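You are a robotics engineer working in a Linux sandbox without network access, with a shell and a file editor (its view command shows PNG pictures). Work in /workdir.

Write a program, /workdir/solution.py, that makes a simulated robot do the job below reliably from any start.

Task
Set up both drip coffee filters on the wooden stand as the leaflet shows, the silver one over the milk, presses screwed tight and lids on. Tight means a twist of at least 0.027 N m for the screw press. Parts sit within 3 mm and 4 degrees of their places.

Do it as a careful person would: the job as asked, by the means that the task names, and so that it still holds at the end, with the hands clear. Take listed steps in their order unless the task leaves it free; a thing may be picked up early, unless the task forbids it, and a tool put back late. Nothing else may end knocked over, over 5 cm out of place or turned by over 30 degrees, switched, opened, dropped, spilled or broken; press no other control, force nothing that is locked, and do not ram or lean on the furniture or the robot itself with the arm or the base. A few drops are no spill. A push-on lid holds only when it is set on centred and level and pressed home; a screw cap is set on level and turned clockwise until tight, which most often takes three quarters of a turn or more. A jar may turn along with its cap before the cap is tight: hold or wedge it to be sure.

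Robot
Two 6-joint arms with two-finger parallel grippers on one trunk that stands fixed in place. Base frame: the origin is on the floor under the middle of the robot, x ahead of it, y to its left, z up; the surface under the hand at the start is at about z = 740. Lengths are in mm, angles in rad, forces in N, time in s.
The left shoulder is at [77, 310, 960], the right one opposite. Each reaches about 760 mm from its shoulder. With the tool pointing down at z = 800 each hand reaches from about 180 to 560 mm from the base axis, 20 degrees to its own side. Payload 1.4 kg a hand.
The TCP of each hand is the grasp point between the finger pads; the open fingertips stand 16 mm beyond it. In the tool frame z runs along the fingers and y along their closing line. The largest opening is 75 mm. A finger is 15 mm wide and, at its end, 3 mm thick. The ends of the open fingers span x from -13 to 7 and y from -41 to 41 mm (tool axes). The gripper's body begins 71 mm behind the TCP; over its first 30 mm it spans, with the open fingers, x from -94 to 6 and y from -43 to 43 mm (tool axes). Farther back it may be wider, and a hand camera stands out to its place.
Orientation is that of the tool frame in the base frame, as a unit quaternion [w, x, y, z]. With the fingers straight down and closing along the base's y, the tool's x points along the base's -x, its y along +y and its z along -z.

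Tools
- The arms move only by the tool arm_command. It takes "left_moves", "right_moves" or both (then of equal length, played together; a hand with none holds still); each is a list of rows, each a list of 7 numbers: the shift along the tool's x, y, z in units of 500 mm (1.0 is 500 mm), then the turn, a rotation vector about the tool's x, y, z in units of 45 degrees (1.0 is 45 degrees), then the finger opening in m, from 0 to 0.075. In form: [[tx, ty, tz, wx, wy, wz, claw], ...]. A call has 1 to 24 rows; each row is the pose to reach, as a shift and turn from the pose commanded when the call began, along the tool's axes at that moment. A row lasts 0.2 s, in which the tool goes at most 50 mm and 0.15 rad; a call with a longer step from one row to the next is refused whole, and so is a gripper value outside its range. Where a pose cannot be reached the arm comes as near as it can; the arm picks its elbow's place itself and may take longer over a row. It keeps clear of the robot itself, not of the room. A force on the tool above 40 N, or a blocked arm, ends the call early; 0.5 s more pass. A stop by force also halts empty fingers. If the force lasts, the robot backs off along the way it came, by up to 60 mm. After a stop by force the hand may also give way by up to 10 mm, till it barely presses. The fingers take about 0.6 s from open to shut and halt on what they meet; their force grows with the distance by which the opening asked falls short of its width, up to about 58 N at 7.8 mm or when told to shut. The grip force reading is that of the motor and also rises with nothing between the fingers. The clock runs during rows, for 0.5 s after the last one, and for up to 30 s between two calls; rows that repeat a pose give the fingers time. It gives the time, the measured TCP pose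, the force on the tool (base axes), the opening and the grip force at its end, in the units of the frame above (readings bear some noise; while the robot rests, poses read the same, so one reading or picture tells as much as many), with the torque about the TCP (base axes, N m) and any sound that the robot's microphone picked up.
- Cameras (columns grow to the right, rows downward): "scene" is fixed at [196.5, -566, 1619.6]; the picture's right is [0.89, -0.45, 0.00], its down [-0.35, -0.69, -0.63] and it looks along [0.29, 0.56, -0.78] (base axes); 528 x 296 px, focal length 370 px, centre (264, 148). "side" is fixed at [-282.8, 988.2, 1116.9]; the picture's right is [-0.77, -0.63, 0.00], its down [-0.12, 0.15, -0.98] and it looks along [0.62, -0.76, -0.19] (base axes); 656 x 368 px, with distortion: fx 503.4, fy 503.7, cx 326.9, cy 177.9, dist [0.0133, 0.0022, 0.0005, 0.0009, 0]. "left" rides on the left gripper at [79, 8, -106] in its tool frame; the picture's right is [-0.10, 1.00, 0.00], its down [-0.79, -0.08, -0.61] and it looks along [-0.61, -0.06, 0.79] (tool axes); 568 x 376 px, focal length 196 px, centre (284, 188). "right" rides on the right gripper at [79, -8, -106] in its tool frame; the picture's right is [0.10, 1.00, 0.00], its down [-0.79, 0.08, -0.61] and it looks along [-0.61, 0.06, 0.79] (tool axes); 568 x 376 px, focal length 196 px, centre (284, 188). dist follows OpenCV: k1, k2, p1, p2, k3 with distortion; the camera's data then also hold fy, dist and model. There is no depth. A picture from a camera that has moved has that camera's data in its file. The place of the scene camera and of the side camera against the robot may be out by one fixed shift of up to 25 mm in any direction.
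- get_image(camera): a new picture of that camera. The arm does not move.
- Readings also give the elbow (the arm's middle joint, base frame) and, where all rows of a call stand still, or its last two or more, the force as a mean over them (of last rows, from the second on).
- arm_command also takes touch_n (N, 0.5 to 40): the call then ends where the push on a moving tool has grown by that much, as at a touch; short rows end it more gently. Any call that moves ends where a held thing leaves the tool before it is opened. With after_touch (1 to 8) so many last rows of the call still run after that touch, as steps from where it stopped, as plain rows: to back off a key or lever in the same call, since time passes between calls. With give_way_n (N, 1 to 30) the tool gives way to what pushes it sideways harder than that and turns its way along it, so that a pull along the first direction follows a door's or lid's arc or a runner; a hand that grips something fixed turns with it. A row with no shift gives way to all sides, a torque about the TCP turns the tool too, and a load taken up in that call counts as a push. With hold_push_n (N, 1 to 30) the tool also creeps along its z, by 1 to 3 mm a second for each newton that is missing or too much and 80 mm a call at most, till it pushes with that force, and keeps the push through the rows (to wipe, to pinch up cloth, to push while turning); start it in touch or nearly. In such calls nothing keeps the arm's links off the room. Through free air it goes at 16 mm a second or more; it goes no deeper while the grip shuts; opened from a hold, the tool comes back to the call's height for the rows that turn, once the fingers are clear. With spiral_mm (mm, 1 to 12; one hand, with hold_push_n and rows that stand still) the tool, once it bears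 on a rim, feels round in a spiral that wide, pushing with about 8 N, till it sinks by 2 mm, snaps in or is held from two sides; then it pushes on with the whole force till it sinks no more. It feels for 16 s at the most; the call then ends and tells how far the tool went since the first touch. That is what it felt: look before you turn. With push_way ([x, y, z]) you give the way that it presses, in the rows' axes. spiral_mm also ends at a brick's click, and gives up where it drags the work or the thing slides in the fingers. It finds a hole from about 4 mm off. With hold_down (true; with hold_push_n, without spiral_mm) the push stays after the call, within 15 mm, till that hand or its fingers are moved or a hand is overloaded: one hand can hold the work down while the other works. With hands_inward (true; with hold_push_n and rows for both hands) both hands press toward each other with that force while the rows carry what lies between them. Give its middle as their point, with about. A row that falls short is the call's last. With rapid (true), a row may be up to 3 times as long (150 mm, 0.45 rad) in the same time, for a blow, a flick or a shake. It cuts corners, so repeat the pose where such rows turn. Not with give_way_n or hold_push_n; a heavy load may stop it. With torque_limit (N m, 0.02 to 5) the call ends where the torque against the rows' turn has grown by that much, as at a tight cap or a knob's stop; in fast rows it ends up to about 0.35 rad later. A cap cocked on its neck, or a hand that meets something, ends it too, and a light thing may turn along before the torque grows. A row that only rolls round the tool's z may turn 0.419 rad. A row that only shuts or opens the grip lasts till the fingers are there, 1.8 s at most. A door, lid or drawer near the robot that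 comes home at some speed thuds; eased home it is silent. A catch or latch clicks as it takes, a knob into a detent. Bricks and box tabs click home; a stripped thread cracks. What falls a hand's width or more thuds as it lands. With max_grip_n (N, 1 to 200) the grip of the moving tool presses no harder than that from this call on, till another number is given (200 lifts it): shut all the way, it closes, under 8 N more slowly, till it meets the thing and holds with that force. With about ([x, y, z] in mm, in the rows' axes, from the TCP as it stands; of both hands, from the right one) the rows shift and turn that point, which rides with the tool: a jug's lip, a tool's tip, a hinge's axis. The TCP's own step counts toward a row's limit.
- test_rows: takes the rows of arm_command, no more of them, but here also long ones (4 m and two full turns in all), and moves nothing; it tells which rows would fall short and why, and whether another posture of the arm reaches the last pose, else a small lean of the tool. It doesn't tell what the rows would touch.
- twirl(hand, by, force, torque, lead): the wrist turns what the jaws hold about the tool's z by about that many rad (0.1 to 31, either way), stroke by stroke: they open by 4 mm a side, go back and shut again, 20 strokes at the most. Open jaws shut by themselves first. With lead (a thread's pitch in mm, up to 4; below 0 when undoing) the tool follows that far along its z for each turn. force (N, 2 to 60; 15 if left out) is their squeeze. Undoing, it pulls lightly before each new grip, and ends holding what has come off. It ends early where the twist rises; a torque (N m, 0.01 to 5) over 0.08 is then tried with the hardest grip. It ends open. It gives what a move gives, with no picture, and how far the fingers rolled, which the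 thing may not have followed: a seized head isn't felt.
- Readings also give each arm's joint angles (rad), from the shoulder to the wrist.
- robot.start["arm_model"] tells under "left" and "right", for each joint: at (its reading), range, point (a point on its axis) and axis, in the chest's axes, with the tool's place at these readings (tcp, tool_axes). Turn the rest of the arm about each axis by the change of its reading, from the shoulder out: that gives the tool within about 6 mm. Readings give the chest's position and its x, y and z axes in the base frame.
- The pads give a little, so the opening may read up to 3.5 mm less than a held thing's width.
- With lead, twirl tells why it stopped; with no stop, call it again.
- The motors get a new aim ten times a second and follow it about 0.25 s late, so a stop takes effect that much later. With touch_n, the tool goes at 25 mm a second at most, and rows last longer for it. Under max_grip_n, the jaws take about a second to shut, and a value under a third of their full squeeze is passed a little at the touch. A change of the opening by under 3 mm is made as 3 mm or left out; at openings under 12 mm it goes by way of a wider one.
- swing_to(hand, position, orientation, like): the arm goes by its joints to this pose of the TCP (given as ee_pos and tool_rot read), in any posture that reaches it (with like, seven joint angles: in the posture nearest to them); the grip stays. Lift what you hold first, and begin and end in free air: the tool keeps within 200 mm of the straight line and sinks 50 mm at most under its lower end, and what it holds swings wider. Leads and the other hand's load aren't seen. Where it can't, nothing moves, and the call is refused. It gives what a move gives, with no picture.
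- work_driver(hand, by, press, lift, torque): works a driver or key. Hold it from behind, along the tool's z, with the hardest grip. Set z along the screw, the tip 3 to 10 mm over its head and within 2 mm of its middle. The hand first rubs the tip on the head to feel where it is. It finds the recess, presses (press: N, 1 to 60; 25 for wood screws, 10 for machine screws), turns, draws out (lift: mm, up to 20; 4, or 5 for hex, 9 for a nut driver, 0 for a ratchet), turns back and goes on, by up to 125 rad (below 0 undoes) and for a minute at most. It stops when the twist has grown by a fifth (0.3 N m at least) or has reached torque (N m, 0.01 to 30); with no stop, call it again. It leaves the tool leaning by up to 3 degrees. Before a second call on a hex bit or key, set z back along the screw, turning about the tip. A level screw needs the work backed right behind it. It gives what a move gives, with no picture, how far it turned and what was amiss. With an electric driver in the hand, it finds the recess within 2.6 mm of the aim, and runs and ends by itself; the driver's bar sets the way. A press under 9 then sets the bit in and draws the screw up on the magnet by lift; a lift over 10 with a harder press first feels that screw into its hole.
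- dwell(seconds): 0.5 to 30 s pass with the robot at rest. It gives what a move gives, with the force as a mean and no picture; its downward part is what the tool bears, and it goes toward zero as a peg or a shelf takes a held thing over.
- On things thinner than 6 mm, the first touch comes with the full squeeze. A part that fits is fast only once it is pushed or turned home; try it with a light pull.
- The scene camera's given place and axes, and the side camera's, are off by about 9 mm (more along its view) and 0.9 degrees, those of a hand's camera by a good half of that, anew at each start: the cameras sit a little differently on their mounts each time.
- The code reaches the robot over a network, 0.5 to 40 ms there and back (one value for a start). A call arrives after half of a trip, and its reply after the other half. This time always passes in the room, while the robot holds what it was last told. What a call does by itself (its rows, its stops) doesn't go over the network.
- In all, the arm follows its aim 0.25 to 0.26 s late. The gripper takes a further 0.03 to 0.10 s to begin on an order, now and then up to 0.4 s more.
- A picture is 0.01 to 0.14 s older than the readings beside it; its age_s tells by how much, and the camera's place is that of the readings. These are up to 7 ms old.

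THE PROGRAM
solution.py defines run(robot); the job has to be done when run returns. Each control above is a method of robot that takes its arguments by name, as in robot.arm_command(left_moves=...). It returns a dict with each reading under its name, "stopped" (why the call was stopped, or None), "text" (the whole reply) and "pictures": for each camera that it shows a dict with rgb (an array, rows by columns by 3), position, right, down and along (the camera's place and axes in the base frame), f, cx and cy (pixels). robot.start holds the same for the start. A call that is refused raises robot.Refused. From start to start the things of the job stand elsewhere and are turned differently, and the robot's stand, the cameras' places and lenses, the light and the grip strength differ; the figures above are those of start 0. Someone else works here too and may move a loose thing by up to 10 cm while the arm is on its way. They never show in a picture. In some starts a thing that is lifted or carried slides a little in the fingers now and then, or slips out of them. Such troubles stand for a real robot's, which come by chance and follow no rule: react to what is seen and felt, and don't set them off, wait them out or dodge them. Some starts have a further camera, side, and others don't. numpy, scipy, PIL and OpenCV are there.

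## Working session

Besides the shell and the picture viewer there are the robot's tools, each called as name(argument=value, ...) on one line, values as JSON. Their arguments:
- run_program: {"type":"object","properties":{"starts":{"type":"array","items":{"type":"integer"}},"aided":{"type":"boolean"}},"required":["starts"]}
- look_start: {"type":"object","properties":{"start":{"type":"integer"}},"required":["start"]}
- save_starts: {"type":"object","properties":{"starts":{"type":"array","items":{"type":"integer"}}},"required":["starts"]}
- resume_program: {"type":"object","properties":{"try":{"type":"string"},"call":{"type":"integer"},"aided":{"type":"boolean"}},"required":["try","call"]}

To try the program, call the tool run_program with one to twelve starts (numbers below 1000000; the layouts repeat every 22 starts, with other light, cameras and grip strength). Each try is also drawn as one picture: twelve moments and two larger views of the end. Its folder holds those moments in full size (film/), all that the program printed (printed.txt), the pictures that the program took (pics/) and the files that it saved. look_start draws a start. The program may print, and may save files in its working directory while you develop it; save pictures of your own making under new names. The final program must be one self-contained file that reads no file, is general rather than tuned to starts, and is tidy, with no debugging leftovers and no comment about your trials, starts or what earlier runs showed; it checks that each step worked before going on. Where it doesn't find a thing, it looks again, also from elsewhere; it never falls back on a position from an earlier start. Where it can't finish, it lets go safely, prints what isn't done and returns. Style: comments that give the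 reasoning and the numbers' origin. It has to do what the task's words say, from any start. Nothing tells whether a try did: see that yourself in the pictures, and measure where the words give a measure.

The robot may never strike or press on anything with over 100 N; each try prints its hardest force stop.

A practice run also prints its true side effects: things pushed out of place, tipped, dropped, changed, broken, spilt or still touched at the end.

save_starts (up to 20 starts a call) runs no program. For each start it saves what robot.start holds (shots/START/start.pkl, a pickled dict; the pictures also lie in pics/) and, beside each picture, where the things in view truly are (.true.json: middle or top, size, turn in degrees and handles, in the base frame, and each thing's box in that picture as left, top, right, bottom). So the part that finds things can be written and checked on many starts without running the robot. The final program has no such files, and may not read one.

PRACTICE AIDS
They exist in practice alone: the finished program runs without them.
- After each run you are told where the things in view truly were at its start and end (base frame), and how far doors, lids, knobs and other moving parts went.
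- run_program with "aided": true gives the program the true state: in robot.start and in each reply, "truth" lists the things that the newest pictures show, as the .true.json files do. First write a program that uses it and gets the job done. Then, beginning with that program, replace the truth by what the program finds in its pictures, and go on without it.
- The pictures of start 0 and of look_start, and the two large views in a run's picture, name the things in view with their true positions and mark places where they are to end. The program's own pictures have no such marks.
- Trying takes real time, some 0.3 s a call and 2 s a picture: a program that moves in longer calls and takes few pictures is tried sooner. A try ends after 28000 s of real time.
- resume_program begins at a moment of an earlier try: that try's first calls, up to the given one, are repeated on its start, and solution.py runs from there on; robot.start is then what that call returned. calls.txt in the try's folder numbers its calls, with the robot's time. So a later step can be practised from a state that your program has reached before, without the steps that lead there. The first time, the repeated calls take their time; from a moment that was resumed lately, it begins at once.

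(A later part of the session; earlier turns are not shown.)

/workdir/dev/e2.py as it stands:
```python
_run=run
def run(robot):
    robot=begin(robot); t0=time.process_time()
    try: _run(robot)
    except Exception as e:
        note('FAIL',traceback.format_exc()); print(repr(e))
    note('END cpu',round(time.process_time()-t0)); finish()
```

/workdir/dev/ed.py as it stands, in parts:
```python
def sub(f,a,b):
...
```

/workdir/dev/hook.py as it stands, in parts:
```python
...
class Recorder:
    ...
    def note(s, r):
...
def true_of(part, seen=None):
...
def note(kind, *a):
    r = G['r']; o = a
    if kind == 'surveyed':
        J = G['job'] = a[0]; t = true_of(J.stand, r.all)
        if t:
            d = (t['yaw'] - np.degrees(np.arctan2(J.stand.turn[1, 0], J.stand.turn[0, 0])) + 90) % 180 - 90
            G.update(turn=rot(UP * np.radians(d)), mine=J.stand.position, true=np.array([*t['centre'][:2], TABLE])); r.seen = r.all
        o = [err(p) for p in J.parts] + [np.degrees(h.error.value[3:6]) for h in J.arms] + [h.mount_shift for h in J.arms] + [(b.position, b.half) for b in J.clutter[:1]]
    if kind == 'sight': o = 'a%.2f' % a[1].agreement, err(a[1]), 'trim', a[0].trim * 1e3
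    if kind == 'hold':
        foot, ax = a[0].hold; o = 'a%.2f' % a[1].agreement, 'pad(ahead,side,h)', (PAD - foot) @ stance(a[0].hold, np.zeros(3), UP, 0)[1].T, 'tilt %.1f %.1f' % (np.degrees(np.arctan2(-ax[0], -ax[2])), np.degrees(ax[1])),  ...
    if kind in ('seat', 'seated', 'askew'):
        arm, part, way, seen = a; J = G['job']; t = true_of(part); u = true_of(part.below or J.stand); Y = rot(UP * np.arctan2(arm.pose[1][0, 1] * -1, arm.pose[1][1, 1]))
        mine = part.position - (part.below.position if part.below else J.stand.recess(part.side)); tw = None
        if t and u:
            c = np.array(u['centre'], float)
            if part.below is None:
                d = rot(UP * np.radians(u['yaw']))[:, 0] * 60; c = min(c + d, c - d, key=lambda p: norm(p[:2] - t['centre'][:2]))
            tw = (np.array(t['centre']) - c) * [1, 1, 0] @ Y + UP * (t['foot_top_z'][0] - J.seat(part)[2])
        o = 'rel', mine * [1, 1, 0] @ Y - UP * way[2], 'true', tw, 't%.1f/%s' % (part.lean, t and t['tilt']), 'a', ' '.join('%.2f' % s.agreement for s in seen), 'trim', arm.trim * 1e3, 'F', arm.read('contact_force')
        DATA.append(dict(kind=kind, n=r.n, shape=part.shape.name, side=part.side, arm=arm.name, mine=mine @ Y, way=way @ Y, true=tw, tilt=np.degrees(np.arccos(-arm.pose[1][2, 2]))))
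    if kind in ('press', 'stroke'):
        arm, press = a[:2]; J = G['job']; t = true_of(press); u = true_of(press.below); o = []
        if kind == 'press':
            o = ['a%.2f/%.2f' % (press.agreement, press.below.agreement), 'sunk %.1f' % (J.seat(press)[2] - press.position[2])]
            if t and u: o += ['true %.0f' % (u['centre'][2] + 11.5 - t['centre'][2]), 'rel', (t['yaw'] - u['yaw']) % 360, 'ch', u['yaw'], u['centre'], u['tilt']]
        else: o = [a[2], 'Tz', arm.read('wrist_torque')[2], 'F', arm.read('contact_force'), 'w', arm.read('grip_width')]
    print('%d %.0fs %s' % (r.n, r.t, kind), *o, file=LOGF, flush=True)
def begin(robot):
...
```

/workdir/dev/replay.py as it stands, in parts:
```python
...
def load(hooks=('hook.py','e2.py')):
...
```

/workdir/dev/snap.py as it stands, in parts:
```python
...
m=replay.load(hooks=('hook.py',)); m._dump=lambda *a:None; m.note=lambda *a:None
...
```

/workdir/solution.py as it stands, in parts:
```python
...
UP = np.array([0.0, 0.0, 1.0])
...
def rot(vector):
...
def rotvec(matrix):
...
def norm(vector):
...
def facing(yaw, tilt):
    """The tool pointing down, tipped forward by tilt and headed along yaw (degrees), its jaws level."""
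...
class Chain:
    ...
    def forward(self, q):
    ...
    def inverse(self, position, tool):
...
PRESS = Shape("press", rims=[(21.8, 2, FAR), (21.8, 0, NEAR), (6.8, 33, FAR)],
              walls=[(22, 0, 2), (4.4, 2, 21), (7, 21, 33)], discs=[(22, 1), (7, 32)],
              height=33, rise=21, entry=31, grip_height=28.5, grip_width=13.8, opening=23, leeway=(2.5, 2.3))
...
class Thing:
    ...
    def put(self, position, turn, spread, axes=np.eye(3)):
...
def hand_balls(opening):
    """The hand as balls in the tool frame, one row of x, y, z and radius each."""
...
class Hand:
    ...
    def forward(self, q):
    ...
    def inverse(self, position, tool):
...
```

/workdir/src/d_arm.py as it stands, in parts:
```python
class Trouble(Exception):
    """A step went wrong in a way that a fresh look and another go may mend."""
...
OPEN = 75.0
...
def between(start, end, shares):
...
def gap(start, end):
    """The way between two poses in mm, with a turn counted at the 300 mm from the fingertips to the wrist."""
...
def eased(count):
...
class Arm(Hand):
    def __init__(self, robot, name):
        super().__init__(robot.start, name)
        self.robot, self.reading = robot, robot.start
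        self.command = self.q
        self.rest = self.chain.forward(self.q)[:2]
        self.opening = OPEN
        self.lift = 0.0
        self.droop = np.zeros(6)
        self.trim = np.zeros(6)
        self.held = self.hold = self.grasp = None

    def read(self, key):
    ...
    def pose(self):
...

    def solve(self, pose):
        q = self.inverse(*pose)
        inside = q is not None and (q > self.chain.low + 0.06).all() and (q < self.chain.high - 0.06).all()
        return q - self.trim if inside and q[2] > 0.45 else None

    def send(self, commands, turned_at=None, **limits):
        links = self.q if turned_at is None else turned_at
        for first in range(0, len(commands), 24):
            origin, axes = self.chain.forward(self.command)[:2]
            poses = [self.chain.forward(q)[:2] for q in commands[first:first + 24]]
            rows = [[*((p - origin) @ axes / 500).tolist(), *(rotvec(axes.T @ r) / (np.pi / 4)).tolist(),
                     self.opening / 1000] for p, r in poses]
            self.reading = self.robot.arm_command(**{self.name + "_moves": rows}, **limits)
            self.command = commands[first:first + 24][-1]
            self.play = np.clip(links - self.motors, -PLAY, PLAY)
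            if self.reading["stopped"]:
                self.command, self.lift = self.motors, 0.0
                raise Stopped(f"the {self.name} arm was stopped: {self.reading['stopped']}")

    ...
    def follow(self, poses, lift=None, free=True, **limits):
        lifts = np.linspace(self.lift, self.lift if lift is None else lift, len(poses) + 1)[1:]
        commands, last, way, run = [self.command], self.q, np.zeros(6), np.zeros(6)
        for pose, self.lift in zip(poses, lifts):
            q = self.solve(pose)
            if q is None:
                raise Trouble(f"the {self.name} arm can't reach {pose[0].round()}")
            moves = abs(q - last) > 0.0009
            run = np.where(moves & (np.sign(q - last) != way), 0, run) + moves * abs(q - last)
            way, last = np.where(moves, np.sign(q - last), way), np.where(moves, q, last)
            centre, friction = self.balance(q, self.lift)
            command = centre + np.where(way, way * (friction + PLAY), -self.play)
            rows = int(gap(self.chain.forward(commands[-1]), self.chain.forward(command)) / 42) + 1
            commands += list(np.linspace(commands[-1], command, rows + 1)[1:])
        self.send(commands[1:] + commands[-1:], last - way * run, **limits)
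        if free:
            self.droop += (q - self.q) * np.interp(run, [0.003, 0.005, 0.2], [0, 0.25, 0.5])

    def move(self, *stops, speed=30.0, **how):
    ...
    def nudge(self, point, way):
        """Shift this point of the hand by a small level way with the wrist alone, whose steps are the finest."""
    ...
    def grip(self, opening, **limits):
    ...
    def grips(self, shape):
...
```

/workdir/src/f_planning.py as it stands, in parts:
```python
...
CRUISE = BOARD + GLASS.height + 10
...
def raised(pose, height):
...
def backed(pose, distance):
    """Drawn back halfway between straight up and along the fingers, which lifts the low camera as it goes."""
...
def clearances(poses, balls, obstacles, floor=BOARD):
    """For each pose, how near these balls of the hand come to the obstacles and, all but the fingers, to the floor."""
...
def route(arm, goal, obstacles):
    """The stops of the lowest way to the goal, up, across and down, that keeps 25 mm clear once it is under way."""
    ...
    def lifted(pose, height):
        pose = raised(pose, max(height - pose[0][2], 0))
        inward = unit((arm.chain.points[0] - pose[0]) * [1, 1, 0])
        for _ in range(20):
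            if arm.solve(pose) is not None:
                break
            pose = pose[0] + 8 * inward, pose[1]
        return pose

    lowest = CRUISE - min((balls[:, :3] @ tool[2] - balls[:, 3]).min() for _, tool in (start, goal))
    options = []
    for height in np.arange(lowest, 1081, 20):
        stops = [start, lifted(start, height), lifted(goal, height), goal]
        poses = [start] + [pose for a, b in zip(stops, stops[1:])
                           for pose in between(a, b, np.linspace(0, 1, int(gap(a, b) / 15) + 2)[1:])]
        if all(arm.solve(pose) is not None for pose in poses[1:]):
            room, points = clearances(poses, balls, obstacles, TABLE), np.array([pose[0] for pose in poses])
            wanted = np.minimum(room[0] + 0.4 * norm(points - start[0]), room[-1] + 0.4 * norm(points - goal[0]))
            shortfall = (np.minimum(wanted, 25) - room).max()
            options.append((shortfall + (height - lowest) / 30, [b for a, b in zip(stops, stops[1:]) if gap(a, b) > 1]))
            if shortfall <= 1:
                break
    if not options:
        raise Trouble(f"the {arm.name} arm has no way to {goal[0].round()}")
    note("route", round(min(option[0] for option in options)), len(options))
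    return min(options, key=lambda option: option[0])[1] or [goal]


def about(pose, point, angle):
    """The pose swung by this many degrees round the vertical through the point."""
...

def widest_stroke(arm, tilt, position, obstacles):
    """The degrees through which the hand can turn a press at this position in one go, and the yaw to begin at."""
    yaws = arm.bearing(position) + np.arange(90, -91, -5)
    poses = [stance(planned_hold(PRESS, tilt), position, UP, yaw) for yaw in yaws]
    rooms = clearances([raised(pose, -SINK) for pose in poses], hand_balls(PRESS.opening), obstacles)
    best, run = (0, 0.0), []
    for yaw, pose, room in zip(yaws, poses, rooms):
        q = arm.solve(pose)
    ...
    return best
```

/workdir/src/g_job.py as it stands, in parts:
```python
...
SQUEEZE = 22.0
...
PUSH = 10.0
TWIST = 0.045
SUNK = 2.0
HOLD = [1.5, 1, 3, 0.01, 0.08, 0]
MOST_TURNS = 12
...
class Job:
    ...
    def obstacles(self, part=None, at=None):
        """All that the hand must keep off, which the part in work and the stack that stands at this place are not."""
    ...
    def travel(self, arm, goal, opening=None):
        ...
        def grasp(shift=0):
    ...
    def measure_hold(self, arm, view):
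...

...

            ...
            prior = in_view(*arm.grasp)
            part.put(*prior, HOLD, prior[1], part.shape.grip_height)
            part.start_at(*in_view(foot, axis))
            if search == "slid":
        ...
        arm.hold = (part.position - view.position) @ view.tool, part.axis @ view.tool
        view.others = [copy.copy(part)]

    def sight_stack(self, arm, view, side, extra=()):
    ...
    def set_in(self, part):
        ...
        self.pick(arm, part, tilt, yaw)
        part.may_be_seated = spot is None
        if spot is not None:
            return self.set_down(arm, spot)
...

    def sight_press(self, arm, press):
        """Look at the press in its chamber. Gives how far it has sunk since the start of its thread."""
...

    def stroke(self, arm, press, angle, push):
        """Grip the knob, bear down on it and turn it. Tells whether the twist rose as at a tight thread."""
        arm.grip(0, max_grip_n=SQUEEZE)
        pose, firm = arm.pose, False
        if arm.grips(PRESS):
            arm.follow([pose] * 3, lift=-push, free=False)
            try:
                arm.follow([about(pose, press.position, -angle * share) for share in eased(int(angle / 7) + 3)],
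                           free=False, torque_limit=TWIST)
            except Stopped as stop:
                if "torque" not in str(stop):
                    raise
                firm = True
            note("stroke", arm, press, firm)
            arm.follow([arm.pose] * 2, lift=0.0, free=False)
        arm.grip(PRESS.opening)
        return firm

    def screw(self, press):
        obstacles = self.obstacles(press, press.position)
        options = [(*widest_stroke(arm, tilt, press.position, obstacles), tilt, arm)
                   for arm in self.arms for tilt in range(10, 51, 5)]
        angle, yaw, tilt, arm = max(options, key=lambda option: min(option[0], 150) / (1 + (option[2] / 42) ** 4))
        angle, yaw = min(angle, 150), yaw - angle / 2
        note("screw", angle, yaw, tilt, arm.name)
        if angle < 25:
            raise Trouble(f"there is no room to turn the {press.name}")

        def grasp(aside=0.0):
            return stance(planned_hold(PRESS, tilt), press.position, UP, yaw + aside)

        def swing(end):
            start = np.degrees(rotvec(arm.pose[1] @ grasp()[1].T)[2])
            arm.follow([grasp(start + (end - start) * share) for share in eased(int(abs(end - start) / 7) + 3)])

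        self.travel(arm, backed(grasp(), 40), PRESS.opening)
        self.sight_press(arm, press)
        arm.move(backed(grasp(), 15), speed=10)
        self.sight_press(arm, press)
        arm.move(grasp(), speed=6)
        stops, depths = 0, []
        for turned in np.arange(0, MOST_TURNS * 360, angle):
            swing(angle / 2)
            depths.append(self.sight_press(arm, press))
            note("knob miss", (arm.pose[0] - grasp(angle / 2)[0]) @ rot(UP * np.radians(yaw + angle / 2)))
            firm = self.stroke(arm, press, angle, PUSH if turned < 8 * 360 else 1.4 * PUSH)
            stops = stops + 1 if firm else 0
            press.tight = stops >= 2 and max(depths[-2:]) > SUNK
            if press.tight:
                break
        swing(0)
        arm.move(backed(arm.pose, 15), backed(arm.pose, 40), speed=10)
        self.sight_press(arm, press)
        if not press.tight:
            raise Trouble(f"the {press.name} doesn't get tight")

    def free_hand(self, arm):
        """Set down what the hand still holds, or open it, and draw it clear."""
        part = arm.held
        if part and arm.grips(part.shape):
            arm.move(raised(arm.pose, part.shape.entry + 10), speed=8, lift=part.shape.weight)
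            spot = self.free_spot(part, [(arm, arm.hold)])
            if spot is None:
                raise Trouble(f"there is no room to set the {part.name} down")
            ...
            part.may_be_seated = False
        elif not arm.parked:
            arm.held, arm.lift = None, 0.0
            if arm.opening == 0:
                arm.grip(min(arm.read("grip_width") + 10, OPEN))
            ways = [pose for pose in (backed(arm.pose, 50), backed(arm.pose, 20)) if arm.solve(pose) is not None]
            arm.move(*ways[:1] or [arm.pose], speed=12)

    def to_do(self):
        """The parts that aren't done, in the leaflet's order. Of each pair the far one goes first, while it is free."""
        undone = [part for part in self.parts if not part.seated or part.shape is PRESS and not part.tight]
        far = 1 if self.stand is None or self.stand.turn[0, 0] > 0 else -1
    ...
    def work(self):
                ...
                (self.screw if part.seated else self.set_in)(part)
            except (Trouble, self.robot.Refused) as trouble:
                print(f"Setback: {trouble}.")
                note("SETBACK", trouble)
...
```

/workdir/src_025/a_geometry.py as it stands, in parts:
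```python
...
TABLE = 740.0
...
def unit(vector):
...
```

View /workdir/pics/a.png

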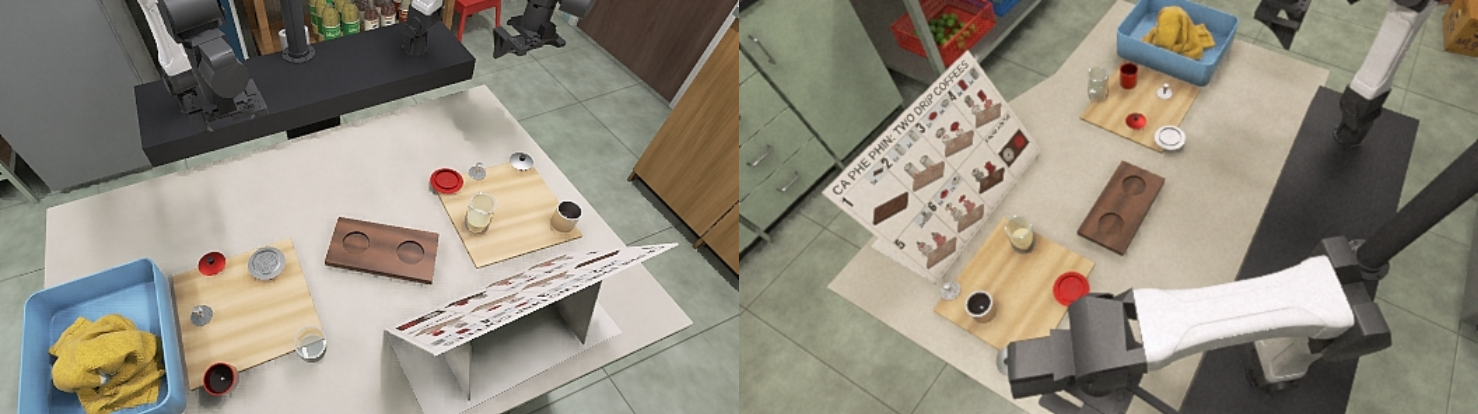

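```bash
cd /workdir && python - <<'E'
import sys; sys.path.insert(0,'dev')
from ed import *
sub('d_arm.py','''        self.rest = self.chain.forward(self.q)[:2]
''','''        self.rest = np.array([270.0, 450 * self.side, 960]), facing(0, 10)
''')
between('d_arm.py','    def solve(self, pose):','    def send(','''    def solve(self, pose, margin=0.06):
        q = self.inverse(*pose)
        inside = q is not None and (q > self.chain.low + margin).all() and (q < self.chain.high - margin).all()
        return q - self.trim if inside and q[2] > 0.33 + 2 * margin else None

''')
sub('d_arm.py','''            q = self.solve(pose)
            if q is None:''','''            q = self.solve(pose, margin=0.01)
            if q is None:''')
sub('f_planning.py','if all(arm.solve(pose) is not None for pose in poses[1:]):','if all(arm.solve(pose, margin=0.02) is not None for pose in poses[1:]):')
sub('g_job.py','''            part.put(*prior, HOLD, prior[1], part.shape.grip_height)
''','''            part.put(*prior, HOLD * (3 if finds else 1), prior[1], part.shape.grip_height)
''')
sub('g_job.py','HOLD = [1.5, 1, 3, 0.01, 0.08, 0]','HOLD = np.array([1.5, 1, 3, 0.01, 0.08, 0])')
sub('g_job.py','''        view.others = [copy.copy(part)]
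''','''        arm.grasp = arm.grasp if position is finds[0][1] else arm.hold
        view.others = [copy.copy(part)]
''')
between('g_job.py','    def stroke(self','    def screw(self','''    def stroke(self, arm, press, angle, push):
        """Grip the knob, bear down on it and turn it. Tells whether the twist rose as at a tight thread."""
        arm.grip(0, max_grip_n=SQUEEZE)
        start, firm = arm.pose, False
        if arm.grips(PRESS):
            arm.follow([start] * 3, lift=-push, free=False)
            try:
                arm.follow([about(start, press.position, -angle * share) for share in eased(int(angle / 7) + 3)],
                           free=False, torque_limit=TWIST)
            except Stopped as stop:
                if "torque" not in str(stop):
                    raise
                firm = True
            note("stroke", arm, press, firm)
            # After a stop the hand gives way upward by some mm and takes the chamber along, so set that down again.
            ease = about(start, press.position, swung(start, arm.pose)) if firm else arm.pose
            arm.follow([ease] * 2, lift=0.0, free=False)
        arm.grip(PRESS.opening)
        return firm

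    def centre(self, arm, press):
        """Shift the chamber back over the recess by the tight press's knob, since turning drives it aside."""
        recess, aim = self.stand.recess(press.side), np.zeros(3)
        for attempt in range(4):
            self.sight_press(arm, press)
            off = (press.position - recess) * [1, 1, 0]
            note("centre", arm, press, off)
            if norm(off) < 1.2:
                return
            aim -= 0.5 * off * (attempt > 0)
            knob = (press.position + UP * PRESS.grip_height - arm.pose[0]) @ arm.pose[1] * [1, 0, 1]
            arm.grip(0, max_grip_n=SQUEEZE)
            height = arm.pose[0][2]
            arm.move(raised(arm.pose, 3), speed=4, free=False)
            for _ in range(3):
                point = arm.pose[0] + arm.pose[1] @ knob
                if norm((recess + aim - point)[:2]) > 0.7:
                    arm.nudge(point, recess + aim - point)
            note("lifted", round(arm.pose[0][2] - height, 1), recess + aim - arm.pose[0] - arm.pose[1] @ knob)
            arm.move(raised(arm.pose, height - arm.pose[0][2]), speed=4, free=False)
            arm.grip(PRESS.opening)

''')
between('g_job.py','        def swing(end):','    def free_hand(','''        self.travel(arm, backed(grasp(), 40), PRESS.opening)
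        self.sight_press(arm, press)
        arm.move(backed(grasp(), 15), speed=10)
        self.sight_press(arm, press)
        arm.move(grasp(), speed=6)
        stops, turns_made, depths = 0, 0.0, []
        for _ in range(int(MOST_TURNS * 360 / angle)):
            # A short swing back would end at an unsure height, so after a stop the stroke goes on from where it is.
            left = swung(grasp(), arm.pose) + angle / 2
            if not stops or left < max(30, 0.4 * angle):
                arm.follow([grasp(left - angle / 2 + (angle - left) * share) for share in eased(int((angle - left) / 7) + 3)])
                left = angle
            depths.append(self.sight_press(arm, press))
            note("knob miss", (arm.pose[0] - grasp(left - angle / 2)[0]) @ rot(UP * np.radians(yaw + left - angle / 2)))
            stops = stops + 1 if self.stroke(arm, press, left, PUSH if turns_made < 8 else 1.4 * PUSH) else 0
            turns_made += 0 if stops else left / 360
            press.tight = stops >= 2 and (max(depths[-3:]) > SUNK or turns_made > 3)
            if press.tight:
                self.centre(arm, press)
                break
        arm.move(backed(arm.pose, 15), backed(arm.pose, 40), speed=10)
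        self.sight_press(arm, press)
        note("centre", arm, press, (press.position - self.stand.recess(press.side)) * [1, 1, 0])
        arm.move(backed(grasp(), 40), speed=25)
        if not press.tight:
            raise Trouble(f"the {press.name} doesn't get tight")

''')
sub('f_planning.py','''def widest_stroke(''','''def swung(start, end):
    """The degrees round the vertical from one pose to the other."""
    return np.degrees(rotvec(end[1] @ start[1].T)[2])


def widest_stroke(''')
between('g_job.py','        elif not arm.parked:','    def to_do(','''            return
        arm.held, arm.lift = None, 0.0
        if arm.opening == 0:
            arm.grip(min(arm.read("grip_width") + 10, OPEN))
        if clearances([arm.pose], hand_balls(arm.opening), self.obstacles())[0] < 25:
            ways = [pose for pose in (backed(arm.pose, 50), backed(arm.pose, 20)) if arm.solve(pose, 0.02) is not None]
            arm.move(*ways[:1] or [arm.pose], speed=12)

''')
sub('g_job.py','''        part.may_be_seated = spot is None
''','''        part.may_be_seated, part.tight = spot is None, False
''')
s=open('dev/hook.py').read()
s=s.replace("    print('%d %.0fs %s'","""    if kind == 'centre':
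        arm, press, off = a; J = G['job']; t = true_of(press.below); u = true_of(J.stand, r.all); tw = None
        if t:
            c = np.array(u['centre'], float); d = rot(UP * np.radians(u['yaw']))[:, 0] * 60; tw = (t['centre'] - min(c + d, c - d, key=lambda p: norm(p[:2] - t['centre'][:2])))[:2], t['centre'][2], t['tilt']
        o = off[:2], 'true', tw
    print('%d %.0fs %s'""")
open('dev/hook.py','w').write(s)
E
sed -n '/def free_hand/,/def to_do/p' src/g_job.py; dev/build.sh dev/hook.py dev/e2.py; python -m pyflakes solution.py 2>/dev/null | head
```

```text
    def free_hand(self, arm):
        """Set down what the hand still holds, or open it, and draw it clear."""
        part = arm.held
        if part and arm.grips(part.shape):
            arm.move(raised(arm.pose, part.shape.entry + 10), speed=8, lift=part.shape.weight)
            spot = self.free_spot(part, [(arm, arm.hold)])
            if spot is None:
                raise Trouble(f"there is no room to set the {part.name} down")
            self.set_down(arm, spot)
            part.may_be_seated = False
            return
        arm.held, arm.lift = None, 0.0
        if arm.opening == 0:
            arm.grip(min(arm.read("grip_width") + 10, OPEN))
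        if clearances([arm.pose], hand_balls(arm.opening), self.obstacles())[0] < 25:
            ways = [pose for pose in (backed(arm.pose, 50), backed(arm.pose, 20)) if arm.solve(pose, 0.02) is not None]
            arm.move(*ways[:1] or [arm.pose], speed=12)

    def to_do(self):
1666 solution.py
```

```bash
cd /workdir && python - <<'E'
import sys; sys.path.insert(0,'dev')
from ed import *
between('f_planning.py','    lowest = CRUISE','    if not options:','''    def along(stops):
        return [start] + [pose for a, b in zip(stops, stops[1:])
                          for pose in between(a, b, np.linspace(0, 1, int(gap(a, b) / 15) + 2)[1:])]

    def reachable(poses):
        return all(arm.solve(pose, margin=0.02) is not None for pose in poses)

    lowest = CRUISE - min((balls[:, :3] @ tool[2] - balls[:, 3]).min() for _, tool in (start, goal))
    options = []
    for height in np.arange(lowest, 1081, 20):
        ends = [lifted(start, height), lifted(goal, height)]
        stops = [start, *ends, goal]
        if reachable(ends) and not reachable(along(ends)[1:]):
            # Where the straight line runs into a joint's end, go across by the joints.
            stops[1:3] = [arm.forward(q)[:2] for q in np.linspace(*(arm.inverse(*end) for end in ends), 6)]
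        poses = along(stops)
        if reachable(poses[1:]):
            room, points = clearances(poses, balls, obstacles, TABLE), np.array([pose[0] for pose in poses])
            wanted = np.minimum(room[0] + 0.4 * norm(points - start[0]), room[-1] + 0.4 * norm(points - goal[0]))
            shortfall = (np.minimum(wanted, 25) - room).max()
            options.append((shortfall + (height - lowest) / 30, [b for a, b in zip(stops, stops[1:]) if gap(a, b) > 1]))
            if shortfall <= 1:
                break
''')
sub('g_job.py','except (Trouble, self.robot.Refused) as trouble:\n                print(f"Setback','except (Trouble, self.robot.Refused) as trouble:\n                print(f"Setback')
E
dev/build.sh dev/hook.py dev/e2.py; cat > dev/t28.py <<'E'
"""routes from the start poses to the rest pose"""
from snap import *
import glob
for p in sorted(glob.glob('/workdir/shots/*/start.pkl')):
    class R: start=pickle.load(open(p,'rb'))
    J=m.Job(R())
    for a in J.arms:
        if not a.parked:
            S=m.route(a,a.rest,J.obstacles()); print(p[15:17],a.name,len(S),min(s[0][2] for s in S).round(),end=' | ')
E
cd dev; python t28.py; cp -r ../src ../src_026
```

```text
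1676 solution.py
10 right 1 960.0 | 11 right 1 960.0 | 12 left 1 960.0 | 12 right 1 960.0 | 14 left 1 960.0 | 15 right 1 960.0 | 16 left 1 960.0 | 16 right 1 960.0 | 17 right 1 960.0 | 18 left 1 960.0 | 19 right 1 960.0 | 21 right 1 960.0 | 22 right 1 960.0 | 24 right 1 960.0 | 25 left 1 960.0 | 25 right 1 960.0 | 26 right 1 960.0 | 27 right 1 960.0 | 29 right 1 960.0 | 3/ left 1 960.0 | Traceback (most recent call last):
  File "/workdir/dev/t28.py", line 9, in <module>
    S=m.route(a,a.rest,J.obstacles()); print(p[15:17],a.name,len(S),min(s[0][2] for s in S).round(),end=' | ')
  File "<string>", line 1008, in route
sol.Trouble: the left arm has no way to [270. 450. 960.]
```

```bash
cd /workdir && python - <<'E'
import sys; sys.path.insert(0,'dev')
from ed import *
between('f_planning.py','    def lifted(pose, height):','    def along(','''    def lifted(pose, height):
        """The pose raised to that height, and drawn in toward the shoulder as far as the arm needs for that."""
        inward = unit((arm.chain.points[0] - pose[0]) * [1, 1, 0])
        options = [(pose[0] + UP * (height - pose[0][2]) + inward * way, pose[1]) for way in range(0, 161, 8)]
        return pose if height <= pose[0][2] else next((high for high in options if arm.solve(high) is not None), options[0])

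''')
E
dev/build.sh dev/hook.py dev/e2.py; cd dev; python t28.py | tr '|' '\n' | awk '{print $3,$4}' | sort | uniq -c; cp ../src/* ../src_026/
```

```text
1673 solution.py
      1  
     36 1 960.0
```

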